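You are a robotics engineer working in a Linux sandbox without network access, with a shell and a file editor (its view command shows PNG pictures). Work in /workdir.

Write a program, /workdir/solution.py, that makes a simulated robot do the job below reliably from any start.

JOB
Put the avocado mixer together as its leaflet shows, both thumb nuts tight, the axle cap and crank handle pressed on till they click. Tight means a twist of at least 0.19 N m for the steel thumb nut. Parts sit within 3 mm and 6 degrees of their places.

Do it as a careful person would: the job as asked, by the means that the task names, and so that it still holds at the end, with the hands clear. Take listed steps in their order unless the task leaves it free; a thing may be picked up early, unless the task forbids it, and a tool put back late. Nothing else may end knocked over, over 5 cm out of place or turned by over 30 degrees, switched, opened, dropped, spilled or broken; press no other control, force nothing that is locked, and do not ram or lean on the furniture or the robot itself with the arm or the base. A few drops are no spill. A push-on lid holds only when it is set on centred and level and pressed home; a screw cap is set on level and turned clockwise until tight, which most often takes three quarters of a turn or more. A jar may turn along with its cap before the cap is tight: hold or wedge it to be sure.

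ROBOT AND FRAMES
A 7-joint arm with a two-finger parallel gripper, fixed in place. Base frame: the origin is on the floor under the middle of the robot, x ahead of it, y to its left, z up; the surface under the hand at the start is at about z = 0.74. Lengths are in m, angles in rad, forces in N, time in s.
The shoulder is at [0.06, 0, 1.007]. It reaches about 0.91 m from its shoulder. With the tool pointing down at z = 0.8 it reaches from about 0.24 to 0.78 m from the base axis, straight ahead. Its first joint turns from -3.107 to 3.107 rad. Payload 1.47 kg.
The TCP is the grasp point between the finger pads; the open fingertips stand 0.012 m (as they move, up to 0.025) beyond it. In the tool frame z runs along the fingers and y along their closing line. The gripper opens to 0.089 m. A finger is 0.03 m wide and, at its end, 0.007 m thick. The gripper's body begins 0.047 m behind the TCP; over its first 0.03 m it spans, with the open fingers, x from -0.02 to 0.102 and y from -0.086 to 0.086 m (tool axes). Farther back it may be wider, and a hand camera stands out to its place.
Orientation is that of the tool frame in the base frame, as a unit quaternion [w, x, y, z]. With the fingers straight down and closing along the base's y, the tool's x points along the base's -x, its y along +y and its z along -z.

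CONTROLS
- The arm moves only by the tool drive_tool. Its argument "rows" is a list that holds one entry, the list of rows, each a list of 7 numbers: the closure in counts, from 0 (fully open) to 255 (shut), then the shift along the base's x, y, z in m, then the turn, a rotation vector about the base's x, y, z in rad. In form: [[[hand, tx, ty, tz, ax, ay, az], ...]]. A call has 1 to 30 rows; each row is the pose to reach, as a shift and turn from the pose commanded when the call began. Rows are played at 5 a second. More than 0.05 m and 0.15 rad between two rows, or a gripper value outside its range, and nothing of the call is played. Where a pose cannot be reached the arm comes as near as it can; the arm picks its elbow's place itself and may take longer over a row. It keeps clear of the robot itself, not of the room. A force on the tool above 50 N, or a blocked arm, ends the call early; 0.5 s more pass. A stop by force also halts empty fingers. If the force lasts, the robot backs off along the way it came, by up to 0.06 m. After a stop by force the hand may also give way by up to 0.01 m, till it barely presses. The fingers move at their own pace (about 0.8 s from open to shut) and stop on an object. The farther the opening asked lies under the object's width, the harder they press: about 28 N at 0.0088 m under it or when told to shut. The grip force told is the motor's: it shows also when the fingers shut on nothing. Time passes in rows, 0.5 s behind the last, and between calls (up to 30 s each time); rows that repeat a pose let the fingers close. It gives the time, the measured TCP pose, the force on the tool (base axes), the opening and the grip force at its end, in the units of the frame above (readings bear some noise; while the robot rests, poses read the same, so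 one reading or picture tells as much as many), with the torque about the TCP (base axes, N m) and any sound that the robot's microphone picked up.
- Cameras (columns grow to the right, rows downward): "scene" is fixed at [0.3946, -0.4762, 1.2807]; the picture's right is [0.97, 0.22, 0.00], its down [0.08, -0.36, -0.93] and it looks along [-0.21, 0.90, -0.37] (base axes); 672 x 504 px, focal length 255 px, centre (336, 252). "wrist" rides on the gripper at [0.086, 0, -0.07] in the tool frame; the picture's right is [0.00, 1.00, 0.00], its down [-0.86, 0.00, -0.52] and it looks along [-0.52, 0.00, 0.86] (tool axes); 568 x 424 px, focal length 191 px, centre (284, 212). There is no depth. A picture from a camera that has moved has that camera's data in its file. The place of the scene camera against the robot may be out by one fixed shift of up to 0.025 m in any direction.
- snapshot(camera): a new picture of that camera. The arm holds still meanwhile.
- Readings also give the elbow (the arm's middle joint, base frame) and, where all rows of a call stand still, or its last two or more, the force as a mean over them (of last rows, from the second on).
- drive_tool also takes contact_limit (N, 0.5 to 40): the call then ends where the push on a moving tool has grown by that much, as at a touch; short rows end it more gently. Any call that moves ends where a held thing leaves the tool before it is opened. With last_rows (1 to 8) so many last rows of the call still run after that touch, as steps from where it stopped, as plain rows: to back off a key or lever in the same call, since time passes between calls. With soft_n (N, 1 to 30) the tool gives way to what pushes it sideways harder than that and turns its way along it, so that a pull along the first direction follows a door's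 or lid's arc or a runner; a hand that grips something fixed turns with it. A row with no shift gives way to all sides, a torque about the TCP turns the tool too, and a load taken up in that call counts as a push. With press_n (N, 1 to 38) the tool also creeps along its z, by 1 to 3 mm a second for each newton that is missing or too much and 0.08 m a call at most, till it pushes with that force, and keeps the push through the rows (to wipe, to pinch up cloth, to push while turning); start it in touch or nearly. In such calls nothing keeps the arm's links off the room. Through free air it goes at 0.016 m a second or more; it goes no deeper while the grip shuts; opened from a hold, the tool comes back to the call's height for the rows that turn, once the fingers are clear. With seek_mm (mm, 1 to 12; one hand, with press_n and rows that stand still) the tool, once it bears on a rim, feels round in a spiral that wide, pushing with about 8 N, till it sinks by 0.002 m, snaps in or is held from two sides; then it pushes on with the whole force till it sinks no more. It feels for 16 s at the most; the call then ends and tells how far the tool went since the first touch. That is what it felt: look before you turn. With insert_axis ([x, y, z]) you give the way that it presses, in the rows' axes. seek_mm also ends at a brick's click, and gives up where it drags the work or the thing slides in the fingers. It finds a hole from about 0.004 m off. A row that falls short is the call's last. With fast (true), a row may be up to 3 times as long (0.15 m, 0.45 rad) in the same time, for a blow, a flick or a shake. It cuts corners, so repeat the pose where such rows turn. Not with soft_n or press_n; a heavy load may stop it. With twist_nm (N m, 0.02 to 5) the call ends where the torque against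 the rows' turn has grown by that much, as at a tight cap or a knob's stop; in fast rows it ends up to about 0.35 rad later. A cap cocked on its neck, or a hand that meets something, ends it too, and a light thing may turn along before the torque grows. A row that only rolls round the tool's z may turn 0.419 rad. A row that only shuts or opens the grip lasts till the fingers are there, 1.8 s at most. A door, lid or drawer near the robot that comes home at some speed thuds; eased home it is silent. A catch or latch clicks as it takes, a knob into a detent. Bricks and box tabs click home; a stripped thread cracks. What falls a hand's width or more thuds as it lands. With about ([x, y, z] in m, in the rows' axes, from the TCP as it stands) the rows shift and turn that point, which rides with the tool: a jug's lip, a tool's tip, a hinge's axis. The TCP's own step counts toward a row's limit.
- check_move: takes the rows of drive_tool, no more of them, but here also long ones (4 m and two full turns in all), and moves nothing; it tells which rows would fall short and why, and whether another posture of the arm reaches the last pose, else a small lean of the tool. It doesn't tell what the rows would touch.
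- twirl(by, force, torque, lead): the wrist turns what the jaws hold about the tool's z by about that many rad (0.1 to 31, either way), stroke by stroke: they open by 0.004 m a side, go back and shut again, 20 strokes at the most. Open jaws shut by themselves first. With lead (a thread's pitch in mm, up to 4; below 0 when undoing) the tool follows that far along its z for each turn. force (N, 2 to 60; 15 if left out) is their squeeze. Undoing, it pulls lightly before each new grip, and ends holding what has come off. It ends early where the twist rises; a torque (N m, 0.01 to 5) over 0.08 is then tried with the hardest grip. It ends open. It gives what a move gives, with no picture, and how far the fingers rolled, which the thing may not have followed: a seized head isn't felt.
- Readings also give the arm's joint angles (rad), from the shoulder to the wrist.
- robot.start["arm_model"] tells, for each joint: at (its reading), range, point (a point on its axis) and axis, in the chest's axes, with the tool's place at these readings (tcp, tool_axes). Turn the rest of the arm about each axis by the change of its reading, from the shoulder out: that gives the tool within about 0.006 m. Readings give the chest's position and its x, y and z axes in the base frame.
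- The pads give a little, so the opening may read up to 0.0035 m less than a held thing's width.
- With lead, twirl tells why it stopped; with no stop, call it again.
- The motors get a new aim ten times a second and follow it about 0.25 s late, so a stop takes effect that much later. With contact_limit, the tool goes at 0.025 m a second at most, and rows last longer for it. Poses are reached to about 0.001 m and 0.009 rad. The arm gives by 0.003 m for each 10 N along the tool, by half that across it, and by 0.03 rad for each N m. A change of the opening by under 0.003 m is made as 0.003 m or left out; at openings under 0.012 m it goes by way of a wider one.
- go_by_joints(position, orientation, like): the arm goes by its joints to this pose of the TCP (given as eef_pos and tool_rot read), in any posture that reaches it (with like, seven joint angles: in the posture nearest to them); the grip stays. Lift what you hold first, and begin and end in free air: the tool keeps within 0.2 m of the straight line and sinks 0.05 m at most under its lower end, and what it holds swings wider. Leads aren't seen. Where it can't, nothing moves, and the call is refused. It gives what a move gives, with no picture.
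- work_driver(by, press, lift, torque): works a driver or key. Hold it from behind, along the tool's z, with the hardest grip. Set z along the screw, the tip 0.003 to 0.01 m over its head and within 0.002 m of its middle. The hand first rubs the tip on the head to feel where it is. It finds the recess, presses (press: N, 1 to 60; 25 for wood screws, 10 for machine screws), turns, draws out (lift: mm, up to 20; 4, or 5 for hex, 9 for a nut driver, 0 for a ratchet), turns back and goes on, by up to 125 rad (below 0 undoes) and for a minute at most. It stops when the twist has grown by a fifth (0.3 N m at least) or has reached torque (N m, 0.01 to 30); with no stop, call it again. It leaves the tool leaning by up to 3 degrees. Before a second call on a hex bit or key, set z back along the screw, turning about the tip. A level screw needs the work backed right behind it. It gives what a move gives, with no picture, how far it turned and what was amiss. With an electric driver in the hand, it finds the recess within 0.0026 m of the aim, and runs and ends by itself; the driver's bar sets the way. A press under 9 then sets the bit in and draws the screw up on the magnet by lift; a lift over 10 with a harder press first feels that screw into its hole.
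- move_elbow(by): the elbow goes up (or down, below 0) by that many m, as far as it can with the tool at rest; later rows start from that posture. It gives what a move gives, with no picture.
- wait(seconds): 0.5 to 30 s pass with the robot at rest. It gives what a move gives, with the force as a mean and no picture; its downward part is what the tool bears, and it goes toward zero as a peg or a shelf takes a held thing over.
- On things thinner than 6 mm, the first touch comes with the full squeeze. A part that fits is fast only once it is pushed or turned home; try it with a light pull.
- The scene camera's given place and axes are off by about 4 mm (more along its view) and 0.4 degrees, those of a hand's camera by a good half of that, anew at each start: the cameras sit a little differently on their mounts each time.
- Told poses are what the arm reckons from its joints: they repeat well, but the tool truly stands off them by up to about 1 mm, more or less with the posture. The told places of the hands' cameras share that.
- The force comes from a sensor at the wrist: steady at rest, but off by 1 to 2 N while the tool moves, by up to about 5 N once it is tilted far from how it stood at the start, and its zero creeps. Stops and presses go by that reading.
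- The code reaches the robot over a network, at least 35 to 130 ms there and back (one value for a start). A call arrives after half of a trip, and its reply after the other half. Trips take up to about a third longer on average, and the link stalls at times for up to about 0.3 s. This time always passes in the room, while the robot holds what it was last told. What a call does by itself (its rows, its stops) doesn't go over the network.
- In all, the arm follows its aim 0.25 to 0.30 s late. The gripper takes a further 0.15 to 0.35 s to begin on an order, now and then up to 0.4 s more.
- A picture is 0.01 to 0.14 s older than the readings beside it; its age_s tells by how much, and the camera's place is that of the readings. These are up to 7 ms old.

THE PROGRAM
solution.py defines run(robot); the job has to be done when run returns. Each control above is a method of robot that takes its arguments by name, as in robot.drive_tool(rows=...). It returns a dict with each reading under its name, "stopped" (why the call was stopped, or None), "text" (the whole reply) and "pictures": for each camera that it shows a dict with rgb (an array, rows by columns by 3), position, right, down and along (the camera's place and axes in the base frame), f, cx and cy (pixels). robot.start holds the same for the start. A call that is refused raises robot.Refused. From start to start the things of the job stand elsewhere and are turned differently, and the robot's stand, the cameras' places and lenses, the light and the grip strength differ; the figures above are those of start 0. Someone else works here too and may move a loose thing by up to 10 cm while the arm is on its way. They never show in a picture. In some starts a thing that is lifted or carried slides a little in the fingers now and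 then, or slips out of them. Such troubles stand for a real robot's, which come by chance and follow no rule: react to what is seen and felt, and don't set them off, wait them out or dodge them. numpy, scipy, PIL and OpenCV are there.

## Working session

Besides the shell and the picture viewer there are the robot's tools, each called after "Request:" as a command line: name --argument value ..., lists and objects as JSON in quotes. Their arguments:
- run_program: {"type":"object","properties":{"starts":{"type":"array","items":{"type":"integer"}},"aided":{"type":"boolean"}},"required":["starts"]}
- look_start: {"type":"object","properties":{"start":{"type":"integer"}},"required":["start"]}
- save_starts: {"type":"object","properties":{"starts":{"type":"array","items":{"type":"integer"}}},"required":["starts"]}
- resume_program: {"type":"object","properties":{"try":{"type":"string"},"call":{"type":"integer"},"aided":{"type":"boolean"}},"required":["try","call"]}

Start 0 reads:
time_s: 0.0
eef_pos: [0.4545, 0.0889, 1.0438]
tool_rot: [0.0, 0.0, 1.0, 0.0]
wrist_force: [0.0, 0.0, 0.0]
ft_torque: [0.0, 0.0, 0.0]
gripper_width: 0.0888
gripper_force: 0.1
joint angles: [1.635, -0.707, -1.049, 2.044, -0.599, 1.511, -2.389]
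elbow: [0.1161, -0.1669, 1.247]
chest position: [-0.0, -0.0, 1.0072]
chest axes: [[1.0, 0.0002, 0.0], [-0.0002, 1.0, 0.0], [0.0, 0.0, 1.0]]
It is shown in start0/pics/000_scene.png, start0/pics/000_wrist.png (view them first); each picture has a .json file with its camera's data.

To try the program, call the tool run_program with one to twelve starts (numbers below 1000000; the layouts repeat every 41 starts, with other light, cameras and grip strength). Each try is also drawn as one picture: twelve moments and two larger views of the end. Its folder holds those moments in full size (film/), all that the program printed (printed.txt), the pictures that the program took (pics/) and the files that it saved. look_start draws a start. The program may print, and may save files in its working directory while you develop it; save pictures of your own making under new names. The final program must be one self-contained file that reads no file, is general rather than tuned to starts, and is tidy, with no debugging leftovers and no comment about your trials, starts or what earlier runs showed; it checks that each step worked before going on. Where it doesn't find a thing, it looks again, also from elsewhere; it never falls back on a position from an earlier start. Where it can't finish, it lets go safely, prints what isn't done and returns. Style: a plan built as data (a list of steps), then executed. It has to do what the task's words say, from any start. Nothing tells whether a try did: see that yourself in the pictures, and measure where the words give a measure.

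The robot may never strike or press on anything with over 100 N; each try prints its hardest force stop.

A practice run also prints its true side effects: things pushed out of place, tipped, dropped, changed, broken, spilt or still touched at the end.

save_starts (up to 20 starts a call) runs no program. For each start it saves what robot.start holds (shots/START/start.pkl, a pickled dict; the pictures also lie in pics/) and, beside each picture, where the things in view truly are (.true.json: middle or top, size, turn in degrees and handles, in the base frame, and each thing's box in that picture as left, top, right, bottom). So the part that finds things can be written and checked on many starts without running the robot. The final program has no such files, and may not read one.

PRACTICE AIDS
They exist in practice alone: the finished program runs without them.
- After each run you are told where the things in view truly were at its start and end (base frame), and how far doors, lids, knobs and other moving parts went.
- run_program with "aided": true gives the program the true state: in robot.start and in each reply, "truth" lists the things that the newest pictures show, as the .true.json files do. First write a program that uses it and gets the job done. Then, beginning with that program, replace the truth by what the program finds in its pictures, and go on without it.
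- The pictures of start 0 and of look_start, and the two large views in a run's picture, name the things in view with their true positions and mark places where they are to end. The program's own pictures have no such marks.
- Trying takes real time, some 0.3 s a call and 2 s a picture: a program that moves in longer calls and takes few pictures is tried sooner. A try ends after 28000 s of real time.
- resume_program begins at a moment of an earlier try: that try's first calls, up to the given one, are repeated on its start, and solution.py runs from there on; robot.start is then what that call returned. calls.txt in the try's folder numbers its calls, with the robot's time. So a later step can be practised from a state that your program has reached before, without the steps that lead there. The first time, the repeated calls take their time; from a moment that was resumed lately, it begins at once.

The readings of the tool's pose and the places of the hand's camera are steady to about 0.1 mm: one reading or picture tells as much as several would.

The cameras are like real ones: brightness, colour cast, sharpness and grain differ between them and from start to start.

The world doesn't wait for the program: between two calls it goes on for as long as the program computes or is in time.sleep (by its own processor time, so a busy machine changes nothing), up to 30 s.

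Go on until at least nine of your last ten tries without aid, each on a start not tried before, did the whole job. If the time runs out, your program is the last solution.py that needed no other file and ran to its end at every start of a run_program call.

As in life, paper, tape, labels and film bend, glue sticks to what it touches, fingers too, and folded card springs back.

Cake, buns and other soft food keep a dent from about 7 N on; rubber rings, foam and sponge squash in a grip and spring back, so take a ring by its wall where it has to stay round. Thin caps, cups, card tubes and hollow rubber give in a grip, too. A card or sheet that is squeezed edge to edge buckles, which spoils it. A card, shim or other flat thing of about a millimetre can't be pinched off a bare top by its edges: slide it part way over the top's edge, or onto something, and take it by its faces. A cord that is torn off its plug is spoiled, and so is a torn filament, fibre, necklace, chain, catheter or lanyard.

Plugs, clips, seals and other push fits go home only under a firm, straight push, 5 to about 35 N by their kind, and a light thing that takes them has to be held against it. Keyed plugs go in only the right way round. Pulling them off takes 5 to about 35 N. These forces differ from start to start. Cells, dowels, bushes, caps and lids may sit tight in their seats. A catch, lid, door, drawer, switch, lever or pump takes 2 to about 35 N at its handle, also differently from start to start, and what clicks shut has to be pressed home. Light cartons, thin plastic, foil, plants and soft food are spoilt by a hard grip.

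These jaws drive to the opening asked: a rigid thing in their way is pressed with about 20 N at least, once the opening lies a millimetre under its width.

```bash
cd /workdir; ls -laR . | head -50; cat start0/pics/*.json; nproc; python3 -V
```

```text
.:
total 16
drwxr-xr-x  4 agent agent 4096 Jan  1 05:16 .
drwxr-xr-x 22 root  root  4096 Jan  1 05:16 ..
drwxr-xr-x  2 agent agent 4096 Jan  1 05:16 pics
drwxr-xr-x  3 agent agent 4096 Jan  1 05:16 start0

./pics:
total 8
drwxr-xr-x 2 agent agent 4096 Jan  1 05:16 .
drwxr-xr-x 4 agent agent 4096 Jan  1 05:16 ..

./start0:
total 12
drwxr-xr-x 3 agent agent 4096 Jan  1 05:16 .
drwxr-xr-x 4 agent agent 4096 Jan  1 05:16 ..
drwxr-xr-x 2 agent agent 4096 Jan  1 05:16 pics

./start0/pics:
total 936
drwxr-xr-x 2 agent agent   4096 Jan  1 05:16 .
drwxr-xr-x 3 agent agent   4096 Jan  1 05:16 ..
-rw-r--r-- 1 agent agent    195 Jan  1  1970 000_scene.json
-rw-r--r-- 1 agent agent 570756 Jan  1  1970 000_scene.png
-rw-r--r-- 1 agent agent    196 Jan  1  1970 000_wrist.json
-rw-r--r-- 1 agent agent 366829 Jan  1  1970 000_wrist.png
{"position": [0.3946, -0.4762, 1.2807], "right": [0.975, 0.2224, 0.0], "down": [0.083, -0.364, -0.9277], "along": [-0.2063, 0.9045, -0.3734], "f": 255.3, "cx": 336.0, "cy": 252.0, "age_s": 0.032}{"position": [0.3689, 0.0886, 1.1146], "right": [0.0031, 1.0, 0.0004], "down": [0.8558, -0.0028, 0.5174], "along": [0.5174, -0.0012, -0.8558], "f": 190.6, "cx": 284.0, "cy": 212.0, "age_s": 0.024}2
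Python 3.13.15
```

View /workdir/start0/pics/000_scene.png

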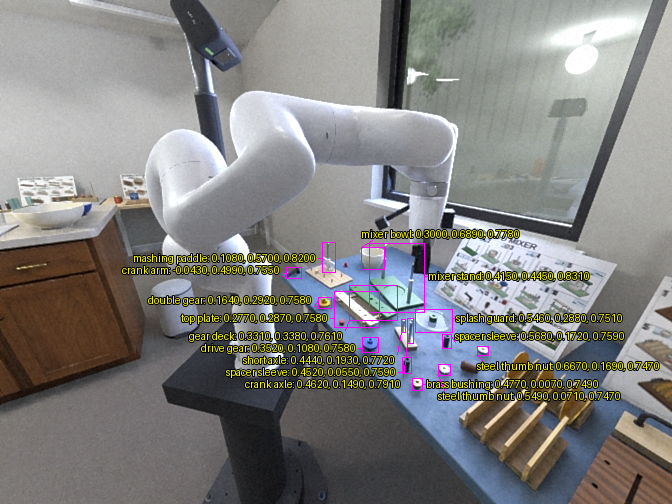

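View /workdir/start0/pics/000_wrist.png

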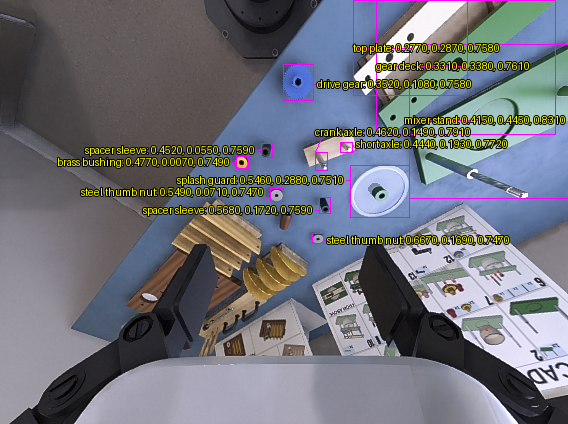

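Request:
save_starts --starts '[0,1,2,3,4,5,6,7,8,9,10,11,12,13,14,15,16,17,18,19]'

```text
shots/0: start.pkl, pics/000_scene.true.json, pics/000_wrist.true.json
shots/1: start.pkl, pics/000_scene.true.json, pics/000_wrist.true.json
shots/2: start.pkl, pics/000_scene.true.json, pics/000_wrist.true.json
shots/3: start.pkl, pics/000_scene.true.json, pics/000_wrist.true.json
shots/4: start.pkl, pics/000_scene.true.json, pics/000_wrist.true.json
shots/5: start.pkl, pics/000_scene.true.json, pics/000_wrist.true.json
shots/6: start.pkl, pics/000_scene.true.json, pics/000_wrist.true.json
shots/7: start.pkl, pics/000_scene.true.json, pics/000_wrist.true.json
shots/8: start.pkl, pics/000_scene.true.json, pics/000_wrist.true.json
shots/9: start.pkl, pics/000_scene.true.json, pics/000_wrist.true.json
shots/10: start.pkl, pics/000_scene.true.json, pics/000_wrist.true.json
shots/11: start.pkl, pics/000_scene.true.json, pics/000_wrist.true.json
shots/12: start.pkl, pics/000_scene.true.json, pics/000_wrist.true.json
shots/13: start.pkl, pics/000_scene.true.json, pics/000_wrist.true.json
shots/14: start.pkl, pics/000_scene.true.json, pics/000_wrist.true.json
shots/15: start.pkl, pics/000_scene.true.json, pics/000_wrist.true.json
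shots/16: start.pkl, pics/000_scene.true.json, pics/000_wrist.true.json
shots/17: start.pkl, pics/000_scene.true.json, pics/000_wrist.true.json
shots/18: start.pkl, pics/000_scene.true.json, pics/000_wrist.true.json
shots/19: start.pkl, pics/000_scene.true.json, pics/000_wrist.true.json
```

Request:
look_start --start 1

```text
time_s: 0.0
eef_pos: [0.3982, 0.3024, 1.0382]
tool_rot: [0.0, 0.0, 1.0, 0.0]
wrist_force: [0.0, 0.0, 0.0]
ft_torque: [0.0, 0.0, 0.0]
gripper_width: 0.0888
gripper_force: 0.1
joint angles: [0.723, -0.087, 0.007, 1.932, 0.0, 1.295, -2.414]
elbow: [0.0799, 0.018, 1.3031]
chest position: [-0.0, -0.0, 1.007]
chest axes: [[1.0, 0.0002, 0.0], [-0.0002, 1.0, 0.0], [0.0, 0.0, 1.0]]
pictures: runs/002_start1/pics/000_scene.png, runs/002_start1/pics/000_wrist.png
```

```bash
cd /workdir; ls -R shots/0 runs; cat shots/0/pics/000_scene.true.json; echo; cat shots/0/pics/000_wrist.true.json; python3 -c "
import pickle
d=pickle.load(open('shots/0/start.pkl','rb'))
for k,v in d.items():
    if k!='pictures': print(k, v)
    else:
        for c,p in v.items(): print(c,{a:(b if a!='rgb' else b.shape) for a,b in p.items()})
"
```

```text
runs:
002_start1

runs/002_start1:
pics

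runs/002_start1/pics:
000_scene.json
000_scene.png
000_wrist.json
000_wrist.png

shots/0:
pics
start.pkl

shots/0/pics:
000_scene.json
000_scene.png
000_scene.true.json
000_wrist.json
000_wrist.png
000_wrist.true.json
{"time_s": 0.0, "things": [{"name": "mixer stand", "centre": [0.415, 0.445, 0.831], "size": [0.232, 0.12, 0.182], "yaw": -59.0, "tilt": 0, "foot_top_z": [0.74, 0.922], "box": [369, 243, 424, 312]}, {"name": "mixer bowl", "centre": [0.3, 0.689, 0.778], "size": [0.116, 0.116, 0.076], "yaw": 84.0, "tilt": 0, "foot_top_z": [0.74, 0.816], "box": [361, 247, 384, 269]}, {"name": "splash guard", "centre": [0.546, 0.288, 0.751], "size": [0.12, 0.12, 0.023], "yaw": -46.0, "tilt": 0, "foot_top_z": [0.74, 0.763], "box": [415, 309, 452, 332]}, {"name": "mashing paddle", "centre": [0.108, 0.57, 0.82], "size": [0.092, 0.016, 0.14], "yaw": -39.0, "tilt": 0, "foot_top_z": [0.75, 0.89], "box": [322, 242, 335, 272]}, {"name": "gear deck", "centre": [0.331, 0.338, 0.761], "size": [0.228, 0.044, 0.012], "yaw": -46.0, "tilt": 0, "foot_top_z": [0.755, 0.767], "box": [349, 285, 397, 320]}, {"name": "top plate", "centre": [0.277, 0.287, 0.758], "size": [0.228, 0.034, 0.006], "yaw": -46.0, "tilt": 0, "foot_top_z": [0.755, 0.761], "box": [334, 291, 379, 327]}, {"name": "short axle", "centre": [0.444, 0.193, 0.772], "size": [0.008, 0.008, 0.053], "yaw": -69.0, "tilt": 0, "foot_top_z": [0.746, 0.799], "box": [401, 319, 405, 332]}, {"name": "crank axle", "centre": [0.462, 0.149, 0.791], "size": [0.009, 0.01, 0.091], "yaw": -69.0, "tilt": 0, "foot_top_z": [0.746, 0.837], "box": [407, 318, 413, 343]}, {"name": "brass bushing", "centre": [0.477, 0.007, 0.749], "size": [0.022, 0.022, 0.018], "yaw": -86.0, "tilt": 0, "foot_top_z": [0.74, 0.758], "box": [412, 378, 422, 390]}, {"name": "double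 gear", "centre": [0.164, 0.292, 0.758], "size": [0.043, 0.043, 0.036], "yaw": -137.0, "tilt": 0, "foot_top_z": [0.74, 0.776], "box": [318, 297, 331, 308]}, {"name": "drive gear", "centre": [0.352, 0.108, 0.758], "size": [0.042, 0.043, 0.036], "yaw": 41.0, "tilt": 0, "foot_top_z": [0.74, 0.777], "box": [362, 337, 378, 352]}, {"name": "spacer sleeve", "centre": [0.452, 0.055, 0.759], "size": [0.017, 0.017, 0.038], "yaw": -12.0, "tilt": 0, "foot_top_z": [0.74, 0.778], "box": [402, 357, 411, 373]}, {"name": "spacer sleeve", "centre": [0.568, 0.172, 0.759], "size": [0.017, 0.017, 0.038], "yaw": 130.0, "tilt": 0, "foot_top_z": [0.74, 0.778], "box": [442, 334, 451, 348]}, {"name": "crank arm", "centre": [-0.043, 0.499, 0.755], "size": [0.072, 0.02, 0.042], "yaw": -127.0, "tilt": 19, "foot_top_z": [0.723, 0.786], "box": [286, 267, 301, 278]}, {"name": "steel thumb nut", "centre": [0.667, 0.169, 0.747], "size": [0.026, 0.026, 0.013], "yaw": -121.0, "tilt": 0, "foot_top_z": [0.74, 0.753], "box": [477, 346, 488, 355]}, {"name": "steel thumb nut", "centre": [0.549, 0.071, 0.747], "size": [0.026, 0.026, 0.013], "yaw": -136.0, "tilt": 0, "foot_top_z": [0.74, 0.753], "box": [438, 364, 450, 375]}]}
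{"time_s": 0.0, "things": [{"name": "mixer stand", "centre": [0.415, 0.445, 0.831], "size": [0.232, 0.12, 0.182], "yaw": -59.0, "tilt": 0, "foot_top_z": [0.74, 0.922], "box": [409, 44, 568, 198]}, {"name": "mixer bowl", "centre": [0.3, 0.689, 0.778], "size": [0.116, 0.116, 0.076], "yaw": 84.0, "tilt": 0, "foot_top_z": [0.74, 0.816]}, {"name": "splash guard", "centre": [0.546, 0.288, 0.751], "size": [0.12, 0.12, 0.023], "yaw": -46.0, "tilt": 0, "foot_top_z": [0.74, 0.763], "box": [350, 165, 409, 217]}, {"name": "mashing paddle", "centre": [0.108, 0.57, 0.82], "size": [0.092, 0.016, 0.14], "yaw": -39.0, "tilt": 0, "foot_top_z": [0.75, 0.89]}, {"name": "gear deck", "centre": [0.331, 0.338, 0.761], "size": [0.228, 0.044, 0.012], "yaw": -46.0, "tilt": 0, "foot_top_z": [0.755, 0.767], "box": [376, 0, 555, 134]}, {"name": "top plate", "centre": [0.277, 0.287, 0.758], "size": [0.228, 0.034, 0.006], "yaw": -46.0, "tilt": 0, "foot_top_z": [0.755, 0.761], "box": [353, 0, 467, 95]}, {"name": "short axle", "centre": [0.444, 0.193, 0.772], "size": [0.008, 0.008, 0.053], "yaw": -69.0, "tilt": 0, "foot_top_z": [0.746, 0.799], "box": [340, 142, 352, 152]}, {"name": "crank axle", "centre": [0.462, 0.149, 0.791], "size": [0.009, 0.01, 0.091], "yaw": -69.0, "tilt": 0, "foot_top_z": [0.746, 0.837], "box": [315, 152, 327, 170]}, {"name": "brass bushing", "centre": [0.477, 0.007, 0.749], "size": [0.022, 0.022, 0.018], "yaw": -86.0, "tilt": 0, "foot_top_z": [0.74, 0.758], "box": [236, 156, 248, 168]}, {"name": "double gear", "centre": [0.164, 0.292, 0.758], "size": [0.043, 0.043, 0.036], "yaw": -137.0, "tilt": 0, "foot_top_z": [0.74, 0.776]}, {"name": "drive gear", "centre": [0.352, 0.108, 0.758], "size": [0.042, 0.043, 0.036], "yaw": 41.0, "tilt": 0, "foot_top_z": [0.74, 0.777], "box": [283, 64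, 313, 100]}, {"name": "spacer sleeve", "centre": [0.452, 0.055, 0.759], "size": [0.017, 0.017, 0.038], "yaw": -12.0, "tilt": 0, "foot_top_z": [0.74, 0.778], "box": [261, 143, 272, 157]}, {"name": "spacer sleeve", "centre": [0.568, 0.172, 0.759], "size": [0.017, 0.017, 0.038], "yaw": 130.0, "tilt": 0, "foot_top_z": [0.74, 0.778], "box": [319, 197, 330, 213]}, {"name": "crank arm", "centre": [-0.043, 0.499, 0.755], "size": [0.072, 0.02, 0.042], "yaw": -127.0, "tilt": 19, "foot_top_z": [0.723, 0.786]}, {"name": "steel thumb nut", "centre": [0.667, 0.169, 0.747], "size": [0.026, 0.026, 0.013], "yaw": -121.0, "tilt": 0, "foot_top_z": [0.74, 0.753], "box": [312, 233, 323, 243]}, {"name": "steel thumb nut", "centre": [0.549, 0.071, 0.747], "size": [0.026, 0.026, 0.013], "yaw": -136.0, "tilt": 0, "foot_top_z": [0.74, 0.753], "box": [270, 188, 283, 201]}]}stopped None
text time_s: 0.0
eef_pos: [0.4545, 0.0889, 1.0438]
tool_rot: [0.0, 0.0, 1.0, 0.0]
wrist_force: [0.0, 0.0, 0.0]
ft_torque: [0.0, 0.0, 0.0]
gripper_width: 0.0888
gripper_force: 0.1
joint angles: [1.635, -0.707, -1.049, 2.044, -0.599, 1.511, -2.389]
elbow: [0.1161, -0.1669, 1.247]
chest position: [-0.0, -0.0, 1.0072]
chest axes: [[1.0, 0.0002, 0.0], [-0.0002, 1.0, 0.0], [0.0, 0.0, 1.0]]
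time_s 0.0
eef_pos [0.4545, 0.0889, 1.0438]
tool_rot [0.0, 0.0, 1.0, 0.0]
wrist_force [0.0, 0.0, 0.0]
ft_torque [0.0, 0.0, 0.0]
gripper_width 0.0888
gripper_force 0.1
joint angles [1.635, -0.707, -1.049, 2.044, -0.599, 1.511, -2.389]
elbow [0.1161, -0.1669, 1.247]
chest position [-0.0, -0.0, 1.0072]
chest axes [[1.0, 0.0002, 0.0], [-0.0002, 1.0, 0.0], [0.0, 0.0, 1.0]]
scene {'position': array([ 0.3946, -0.4762,  1.2807]), 'right': array([0.975 , 0.2224, 0.    ]), 'down': array([ 0.083 , -0.364 , -0.9277]), 'along': array([-0.2063,  0.9045, -0.3734]), 'f': 255.3, 'cx': 336.0, 'cy': 252.0, 'age_s': 0.032, 'rgb': (504, 672, 3)}
wrist {'position': array([0.3689, 0.0886, 1.1146]), 'right': array([3.1e-03, 1.0e+00, 4.0e-04]), 'down': array([ 0.8558, -0.0028,  0.5174]), 'along': array([ 0.5174, -0.0012, -0.8558]), 'f': 190.6, 'cx': 284.0, 'cy': 212.0, 'age_s': 0.024, 'rgb': (424, 568, 3)}
arm_model {'at': [1.6345, -0.70686, -1.04912, 2.04413, -0.59882, 1.51146, -2.39023], 'range': [[-3.05433, 3.05433], [-2.02458, 2.05949], [-3.05433, 3.05433], [-0.05236, 3.15905], [-3.05433, 3.05433], [-1.65806, 3.10669], [-3.05433, 3.05433]], 'point': [[0.06, 0.0, 0.0], [0.06, 0.0, 0.0], [0.0721, -0.1899, 0.2228], [0.1163, -0.1672, 0.2398], [0.3988, 0.0368, 0.2836], [0.3988, 0.0368, 0.2836], [0.4544, 0.0887, 0.1866]], 'axis': [[0.0, 0.0, 1.0], [-0.998, -0.0637, 0.0], [0.0414, -0.6482, 0.7604], [-0.5393, 0.6261, 0.5631], [0.7297, 0.6812, -0.0586], [-0.6824, 0.731, 0.0005], [0.0001, 0.0008, -1.0]], 'slides': [False, False, False, False, False, False, False], 'tcp': [0.4544, 0.0888, 0.0368], 'tool_axes': [[-1.0, 0.0003, -0.0001], [0.0003, 1.0, 0.0008], [0.0001, 0.0008, -1.0]]}
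```

View /workdir/runs/002_start1/pics/000_scene.png

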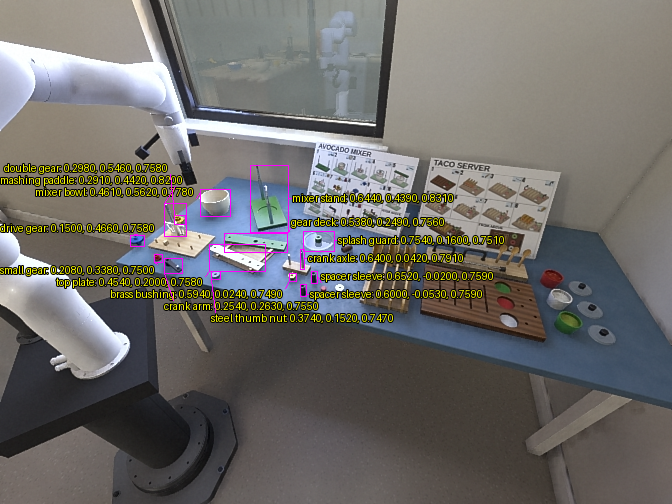

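View /workdir/runs/002_start1/pics/000_wrist.png

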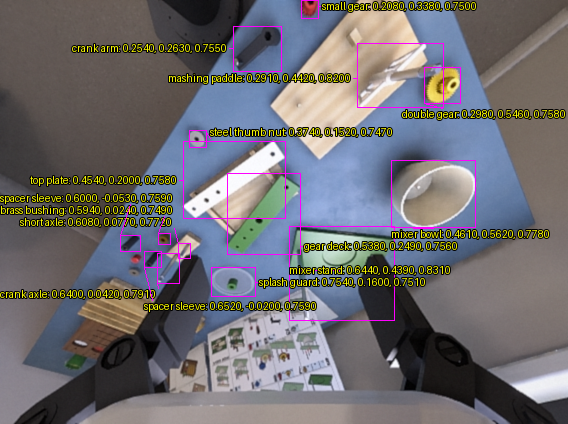

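```bash
cd /workdir; python3 -c "
import json,pickle
for s in range(20):
    d=pickle.load(open(f'shots/{s}/start.pkl','rb'))
    T={}
    for c in ['scene','wrist']:
        for t in json.load(open(f'shots/{s}/pics/000_{c}.true.json'))['things']:
            T[(t['name'],tuple(t['centre']))]=t
    print('--',s,d['eef_pos'],d['tool_rot'],d['pictures']['wrist']['f'],d['pictures']['wrist']['rgb'].shape,d['pictures']['scene']['f'],d['pictures']['scene']['position'])
    if s<4:
      for k in sorted(T):
        t=T[k]; print('  ',t['name'],t['centre'],t['size'],t['yaw'],t['tilt'],t['foot_top_z'],{a:b for a,b in t.items() if a not in ('name','centre','size','yaw','tilt','foot_top_z','box')})
    else: print([k[0] for k in sorted(T)])
"
python3 -c "
from PIL import Image
im=Image.open('/workdir/shots/1/pics/000_scene.png').crop((110,120,450,340)).resize((1360,880),Image.LANCZOS); im.save('/tmp/a.png')
"
```

```text
-- 0 [0.4545, 0.0889, 1.0438] [0.0, 0.0, 1.0, 0.0] 190.6 (424, 568, 3) 255.3 [ 0.3946 -0.4762  1.2807]
   brass bushing [0.477, 0.007, 0.749] [0.022, 0.022, 0.018] -86.0 0 [0.74, 0.758] {}
   crank arm [-0.043, 0.499, 0.755] [0.072, 0.02, 0.042] -127.0 19 [0.723, 0.786] {}
   crank axle [0.462, 0.149, 0.791] [0.009, 0.01, 0.091] -69.0 0 [0.746, 0.837] {}
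   double gear [0.164, 0.292, 0.758] [0.043, 0.043, 0.036] -137.0 0 [0.74, 0.776] {}
   drive gear [0.352, 0.108, 0.758] [0.042, 0.043, 0.036] 41.0 0 [0.74, 0.777] {}
   gear deck [0.331, 0.338, 0.761] [0.228, 0.044, 0.012] -46.0 0 [0.755, 0.767] {}
   mashing paddle [0.108, 0.57, 0.82] [0.092, 0.016, 0.14] -39.0 0 [0.75, 0.89] {}
   mixer bowl [0.3, 0.689, 0.778] [0.116, 0.116, 0.076] 84.0 0 [0.74, 0.816] {}
   mixer stand [0.415, 0.445, 0.831] [0.232, 0.12, 0.182] -59.0 0 [0.74, 0.922] {}
   short axle [0.444, 0.193, 0.772] [0.008, 0.008, 0.053] -69.0 0 [0.746, 0.799] {}
   spacer sleeve [0.452, 0.055, 0.759] [0.017, 0.017, 0.038] -12.0 0 [0.74, 0.778] {}
   spacer sleeve [0.568, 0.172, 0.759] [0.017, 0.017, 0.038] 130.0 0 [0.74, 0.778] {}
   splash guard [0.546, 0.288, 0.751] [0.12, 0.12, 0.023] -46.0 0 [0.74, 0.763] {}
   steel thumb nut [0.549, 0.071, 0.747] [0.026, 0.026, 0.013] -136.0 0 [0.74, 0.753] {}
   steel thumb nut [0.667, 0.169, 0.747] [0.026, 0.026, 0.013] -121.0 0 [0.74, 0.753] {}
   top plate [0.277, 0.287, 0.758] [0.228, 0.034, 0.006] -46.0 0 [0.755, 0.761] {}
-- 1 [0.3982, 0.3024, 1.0382] [0.0, 0.0, 1.0, 0.0] 190.6 (424, 568, 3) 284.2 [ 0.4092 -0.6326  1.4337]
   brass bushing [0.594, 0.024, 0.749] [0.022, 0.022, 0.018] 138.0 0 [0.74, 0.758] {}
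   crank arm [0.254, 0.263, 0.755] [0.072, 0.02, 0.042] -60.0 19 [0.723, 0.786] {}
   crank axle [0.64, 0.042, 0.791] [0.009, 0.01, 0.091] -48.0 0 [0.746, 0.837] {}
   double gear [0.298, 0.546, 0.758] [0.043, 0.043, 0.036] 64.0 0 [0.74, 0.776] {}
   drive gear [0.15, 0.466, 0.758] [0.042, 0.043, 0.036] -179.0 0 [0.74, 0.777] {}
   gear deck [0.538, 0.249, 0.756] [0.228, 0.044, 0.012] -36.0 5 [0.74, 0.771] {}
   mashing paddle [0.291, 0.442, 0.82] [0.092, 0.016, 0.14] -45.0 0 [0.75, 0.89] {}
   mixer bowl [0.461, 0.562, 0.778] [0.116, 0.116, 0.076] 47.0 0 [0.74, 0.816] {}
   mixer stand [0.644, 0.439, 0.831] [0.232, 0.12, 0.182] -97.0 0 [0.74, 0.922] {}
   short axle [0.608, 0.077, 0.772] [0.008, 0.008, 0.053] -48.0 0 [0.746, 0.799] {}
   small gear [0.208, 0.338, 0.75] [0.019, 0.019, 0.021] -107.0 0 [0.74, 0.761] {}
   spacer sleeve [0.6, -0.053, 0.759] [0.017, 0.017, 0.038] -142.0 0 [0.74, 0.778] {}
   spacer sleeve [0.652, -0.02, 0.759] [0.017, 0.017, 0.038] -43.0 0 [0.74, 0.778] {}
   splash guard [0.754, 0.16, 0.751] [0.12, 0.12, 0.023] -43.0 0 [0.74, 0.763] {}
   steel thumb nut [0.374, 0.152, 0.747] [0.026, 0.026, 0.013] -92.0 0 [0.74, 0.753] {}
   top plate [0.454, 0.2, 0.758] [0.228, 0.034, 0.006] -56.0 0 [0.755, 0.761] {}
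-- 2 [0.3924, 0.2064, 1.0439] [0.0, 0.001, 1.0, 0.0] 190.6 (424, 568, 3) 310.5 [0.3974 0.6377 1.4275]
   brass bushing [0.708, 0.08, 0.749] [0.022, 0.022, 0.018] -151.0 0 [0.74, 0.758] {}
   crank arm [0.049, 0.574, 0.749] [0.072, 0.02, 0.042] -174.0 90 [0.737, 0.76] {}
   crank axle [0.57, 0.2, 0.791] [0.009, 0.01, 0.091] -26.0 0 [0.746, 0.837] {}
   double gear [0.131, 0.421, 0.758] [0.043, 0.043, 0.036] -111.0 0 [0.74, 0.776] {}
   drive gear [0.287, 0.418, 0.757] [0.042, 0.043, 0.036] 84.0 54 [0.724, 0.79] {}
   gear deck [0.406, 0.329, 0.761] [0.228, 0.044, 0.012] -41.0 0 [0.755, 0.767] {}
   mashing paddle [0.184, 0.548, 0.82] [0.092, 0.016, 0.14] -45.0 0 [0.75, 0.89] {}
   mixer bowl [0.518, 0.66, 0.778] [0.116, 0.116, 0.076] 71.0 0 [0.74, 0.816] {}
   mixer stand [0.46, 0.435, 0.831] [0.232, 0.12, 0.182] -46.0 0 [0.74, 0.922] {}
   short axle [0.527, 0.221, 0.772] [0.008, 0.008, 0.053] -26.0 0 [0.746, 0.799] {}
   small gear [0.217, 0.69, 0.75] [0.019, 0.019, 0.021] 158.0 0 [0.74, 0.761] {}
   spacer sleeve [0.607, 0.04, 0.759] [0.017, 0.017, 0.038] -81.0 0 [0.74, 0.778] {}
   spacer sleeve [0.742, 0.177, 0.759] [0.017, 0.017, 0.038] -132.0 0 [0.74, 0.778] {}
   splash guard [0.633, 0.279, 0.751] [0.12, 0.12, 0.023] -45.0 0 [0.74, 0.763] {}
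   steel thumb nut [0.359, 0.178, 0.747] [0.026, 0.026, 0.013] -60.0 0 [0.74, 0.753] {}
   top plate [0.357, 0.273, 0.758] [0.228, 0.034, 0.006] -41.0 0 [0.755, 0.761] {}
-- 3 [0.4729, 0.2479, 1.0043] [0.0, 0.0, 1.0, -0.001] 190.6 (424, 568, 3) 230.8 [0.2307 0.6426 1.2677]
   brass bushing [0.569, 0.152, 0.749] [0.022, 0.022, 0.018] -126.0 0 [0.74, 0.758] {}
   crank arm [0.107, 0.433, 0.755] [0.072, 0.02, 0.042] -26.0 19 [0.723, 0.786] {}
   crank axle [0.506, 0.18, 0.791] [0.009, 0.01, 0.091] -61.0 0 [0.746, 0.837] {}
   double gear [0.17, 0.472, 0.762] [0.043, 0.043, 0.036] 133.0 46 [0.732, 0.792] {}
   drive gear [0.227, 0.184, 0.758] [0.042, 0.043, 0.036] -6.0 0 [0.74, 0.777] {}
   gear deck [0.335, 0.323, 0.761] [0.228, 0.044, 0.012] -50.0 0 [0.755, 0.767] {}
   mashing paddle [0.185, 0.598, 0.82] [0.092, 0.016, 0.14] -42.0 0 [0.75, 0.89] {}
   mixer bowl [0.339, 0.667, 0.778] [0.116, 0.116, 0.076] 130.0 0 [0.74, 0.816] {}
   mixer stand [0.403, 0.417, 0.831] [0.232, 0.12, 0.182] -45.0 0 [0.74, 0.922] {}
   short axle [0.483, 0.222, 0.772] [0.008, 0.008, 0.053] -61.0 0 [0.746, 0.799] {}
   small gear [0.51, 0.464, 0.75] [0.019, 0.019, 0.021] -83.0 0 [0.74, 0.761] {}
   spacer sleeve [0.398, 0.139, 0.759] [0.017, 0.017, 0.038] 139.0 0 [0.74, 0.778] {}
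   spacer sleeve [0.515, 0.107, 0.759] [0.017, 0.017, 0.038] 171.0 0 [0.74, 0.778] {}
   splash guard [0.571, 0.295, 0.751] [0.12, 0.12, 0.023] 53.0 0 [0.74, 0.763] {}
   steel thumb nut [0.456, 0.126, 0.747] [0.026, 0.026, 0.013] -152.0 0 [0.74, 0.753] {}
   top plate [0.279, 0.275, 0.758] [0.228, 0.034, 0.006] -50.0 0 [0.755, 0.761] {}
-- 4 [0.4612, 0.0366, 1.007] [0.0, 0.0, 1.0, 0.0] 190.6 (424, 568, 3) 285.5 [0.0648 0.6398 1.4318]
['brass bushing', 'crank arm', 'crank axle', 'double gear', 'drive gear', 'gear deck', 'mashing paddle', 'mixer bowl', 'mixer stand', 'small gear', 'spacer sleeve', 'spacer sleeve', 'splash guard', 'steel thumb nut', 'steel thumb nut', 'top plate']
-- 5 [0.4511, -0.1043, 1.0224] [-0.002, -0.002, 1.0, -0.002] 190.6 (424, 568, 3) 253.2 [0.2307 0.6402 1.4287]
['brass bushing', 'crank arm', 'crank axle', 'double gear', 'drive gear', 'gear deck', 'mashing paddle', 'mixer bowl', 'mixer stand', 'short axle', 'small gear', 'spacer sleeve', 'spacer sleeve', 'splash guard', 'steel thumb nut', 'top plate']
-- 6 [0.2512, 0.3133, 1.0465] [0.0, 0.0, 1.0, -0.001] 190.6 (424, 568, 3) 342.1 [0.2258 0.6385 1.4277]
['brass bushing', 'crank arm', 'crank axle', 'double gear', 'drive gear', 'gear deck', 'mashing paddle', 'mixer bowl', 'mixer stand', 'short axle', 'small gear', 'spacer sleeve', 'spacer sleeve', 'splash guard', 'steel thumb nut', 'top plate']
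-- 7 [0.4273, 0.1783, 0.9991] [0.0, 0.0, 1.0, -0.001] 190.6 (424, 568, 3) 342.6 [0.4016 0.638  1.4272]
['brass bushing', 'crank arm', 'crank axle', 'double gear', 'drive gear', 'gear deck', 'mashing paddle', 'mixer bowl', 'mixer stand', 'short axle', 'small gear', 'spacer sleeve', 'spacer sleeve', 'splash guard', 'steel thumb nut', 'top plate']
-- 8 [0.493, 0.0252, 1.0312] [0.002, 0.0, 1.0, 0.0] 190.6 (424, 568, 3) 274.2 [0.3998 0.4896 1.4269]
['brass bushing', 'crank arm', 'crank axle', 'double gear', 'drive gear', 'gear deck', 'mashing paddle', 'mixer bowl', 'mixer stand', 'short axle', 'small gear', 'spacer sleeve', 'spacer sleeve', 'splash guard', 'steel thumb nut', 'top plate']
-- 9 [0.4614, 0.0341, 1.0137] [0.0, 0.0, 1.0, 0.0] 190.6 (424, 568, 3) 281.2 [0.3995 0.6365 1.428 ]
['brass bushing', 'crank arm', 'crank axle', 'double gear', 'drive gear', 'gear deck', 'mashing paddle', 'mixer bowl', 'mixer stand', 'short axle', 'small gear', 'spacer sleeve', 'spacer sleeve', 'splash guard', 'steel thumb nut', 'top plate']
-- 10 [0.1721, 0.3993, 1.0264] [0.0, 0.0, 1.0, 0.0] 190.6 (424, 568, 3) 338.7 [0.2265 0.6435 1.4259]
['brass bushing', 'crank arm', 'crank axle', 'double gear', 'drive gear', 'gear deck', 'mashing paddle', 'mixer bowl', 'mixer stand', 'short axle', 'small gear', 'spacer sleeve', 'spacer sleeve', 'splash guard', 'steel thumb nut', 'top plate']
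-- 11 [0.4042, 0.349, 1.0338] [0.0, 0.001, 1.0, 0.0] 190.6 (424, 568, 3) 337.4 [ 0.3998 -0.4788  1.4351]
['brass bushing', 'crank arm', 'crank axle', 'double gear', 'drive gear', 'gear deck', 'mashing paddle', 'mixer bowl', 'mixer stand', 'short axle', 'small gear', 'spacer sleeve', 'spacer sleeve', 'splash guard', 'steel thumb nut', 'top plate']
-- 12 [0.2692, 0.2754, 0.9894] [-0.001, 0.001, 1.0, 0.0] 190.6 (424, 568, 3) 330.6 [0.2249 0.6346 1.2699]
['brass bushing', 'crank arm', 'crank axle', 'double gear', 'drive gear', 'gear deck', 'mashing paddle', 'mixer bowl', 'mixer stand', 'short axle', 'small gear', 'spacer sleeve', 'spacer sleeve', 'splash guard', 'steel thumb nut', 'top plate']
-- 13 [0.3766, -0.1071, 1.0718] [0.0, 0.0, 1.0, -0.001] 190.6 (424, 568, 3) 225.2 [0.3991 0.4905 1.4261]
['brass bushing', 'crank arm', 'crank axle', 'double gear', 'drive gear', 'gear deck', 'mashing paddle', 'mixer bowl', 'mixer stand', 'short axle', 'small gear', 'spacer sleeve', 'spacer sleeve', 'splash guard', 'steel thumb nut', 'top plate']
-- 14 [0.4432, -0.1342, 1.0583] [0.0, 0.0, 1.0, 0.0] 190.6 (424, 568, 3) 225.2 [0.399  0.6362 1.2683]
['brass bushing', 'crank arm', 'crank axle', 'double gear', 'drive gear', 'gear deck', 'mashing paddle', 'mixer bowl', 'mixer stand', 'short axle', 'small gear', 'spacer sleeve', 'spacer sleeve', 'splash guard', 'steel thumb nut', 'top plate']
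-- 15 [0.2911, 0.2207, 0.9967] [0.0, 0.0, 1.0, 0.0] 190.6 (424, 568, 3) 247.7 [0.4001 0.4907 1.2659]
['brass bushing', 'crank arm', 'crank axle', 'double gear', 'drive gear', 'gear deck', 'mashing paddle', 'mixer bowl', 'mixer stand', 'short axle', 'small gear', 'spacer sleeve', 'spacer sleeve', 'splash guard', 'steel thumb nut', 'top plate']
-- 16 [0.3473, 0.2607, 0.9967] [0.0, 0.0, 1.0, 0.0] 190.6 (424, 568, 3) 259.0 [0.3886 0.6423 1.4282]
['brass bushing', 'crank arm', 'crank axle', 'double gear', 'drive gear', 'gear deck', 'mashing paddle', 'mixer bowl', 'mixer stand', 'short axle', 'spacer sleeve', 'spacer sleeve', 'splash guard', 'steel thumb nut', 'steel thumb nut', 'top plate']
-- 17 [0.3927, 0.3326, 1.0206] [-0.001, 0.0, 1.0, 0.0] 190.6 (424, 568, 3) 343.0 [ 0.222  -0.4779  1.4365]
['brass bushing', 'crank arm', 'crank axle', 'double gear', 'drive gear', 'gear deck', 'mashing paddle', 'mixer bowl', 'mixer stand', 'short axle', 'small gear', 'spacer sleeve', 'spacer sleeve', 'splash guard', 'steel thumb nut', 'top plate']
-- 18 [0.4239, -0.0048, 1.0047] [0.0, -0.001, 1.0, -0.001] 190.6 (424, 568, 3) 291.2 [0.2279 0.6398 1.4277]
['brass bushing', 'crank arm', 'crank axle', 'double gear', 'drive gear', 'gear deck', 'mashing paddle', 'mixer bowl', 'mixer stand', 'short axle', 'small gear', 'spacer sleeve', 'spacer sleeve', 'splash guard', 'steel thumb nut', 'top plate']
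-- 19 [0.4044, 0.1424, 1.0634] [-0.001, 0.001, 1.0, 0.0] 190.6 (424, 568, 3) 233.0 [0.0671 0.6469 1.4308]
['brass bushing', 'crank arm', 'crank axle', 'double gear', 'drive gear', 'gear deck', 'mashing paddle', 'mixer bowl', 'mixer stand', 'short axle', 'small gear', 'spacer sleeve', 'spacer sleeve', 'splash guard', 'steel thumb nut', 'top plate']
```

View /tmp/a.png

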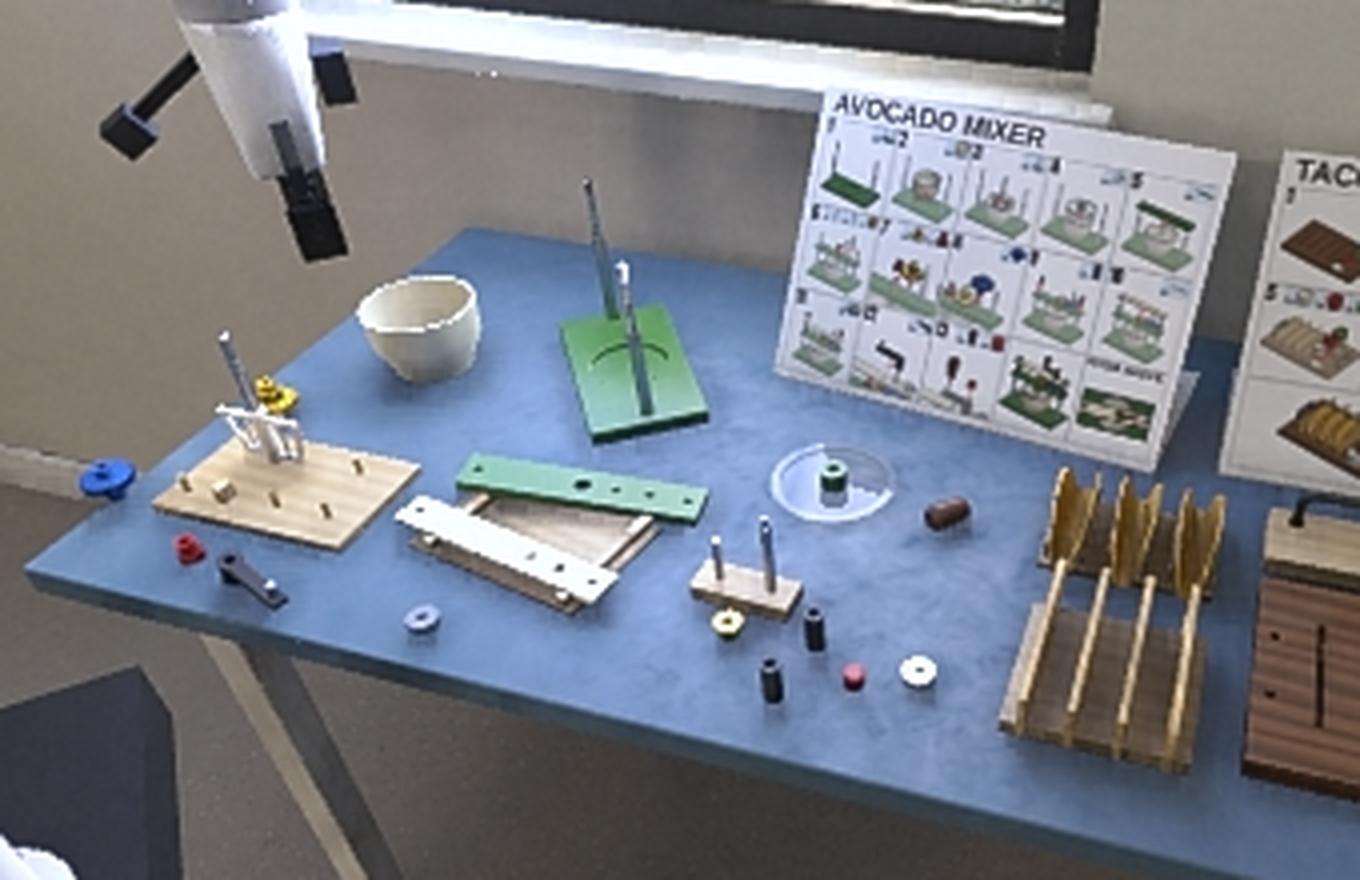

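```bash
mkdir -p /workdir/dev; cd /workdir; cat > dev/util.py <<'E'
import json,pickle,numpy as np
from PIL import Image
def load(path):
    c=json.load(open(path+'.json')); c={k:(np.array(v) if isinstance(v,list) else v) for k,v in c.items()}
    c['rgb']=np.array(Image.open(path+'.png').convert('RGB')); return c
def ray(c,u,v):
    d=c['along']+c['right']*(u-c['cx'])/c['f']+c['down']*(v-c['cy'])/c['f']; return d/np.linalg.norm(d)
def hit(c,u,v,z):
    d=ray(c,u,v); return c['position']+d*(z-c['position'][2])/d[2]
def proj(c,p):
    q=np.asarray(p)-c['position']; z=q@c['along']; return np.stack([c['cx']+c['f']*(q@c['right'])/z,c['cy']+c['f']*(q@c['down'])/z],-1)
E
cd dev; python3 -c "
from util import *
c=load('../shots/1/pics/000_scene')
for u,v in [(775/4+110,372/4+120),(1155/4+110,470/4+120),(27/4+110,572/4+120),(465/4+110,228/4+120),(948/4+110,520/4+120),(853/4+110,685/4+120),(918/4+110,680/4+120)]: print(hit(c,u,v,0.74))
"
python3 -c "
from PIL import Image
W=Image.new('RGB',(672*3,504*3))
for i in range(9): W.paste(Image.open(f'/workdir/shots/{i+2}/pics/000_scene.png'),(672*(i%3),504*(i//3)))
W.save('/tmp/a.png')
W=Image.new('RGB',(568*3,424*3))
for i in range(9): W.paste(Image.open(f'/workdir/shots/{i+2}/pics/000_wrist.png'),(568*(i%3),424*(i//3)))
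W.save('/tmp/b.png')
"
```

```text
[0.77639059 0.36236826 0.74      ]
[1.03830473 0.02742375 0.74      ]
[0.0651887  0.37847317 0.74      ]
[0.54844162 0.87145497 0.74      ]
[0.82141383 0.05734573 0.74      ]
[ 0.65459538 -0.0826082   0.74      ]
[ 0.70302853 -0.10232884  0.74      ]
```

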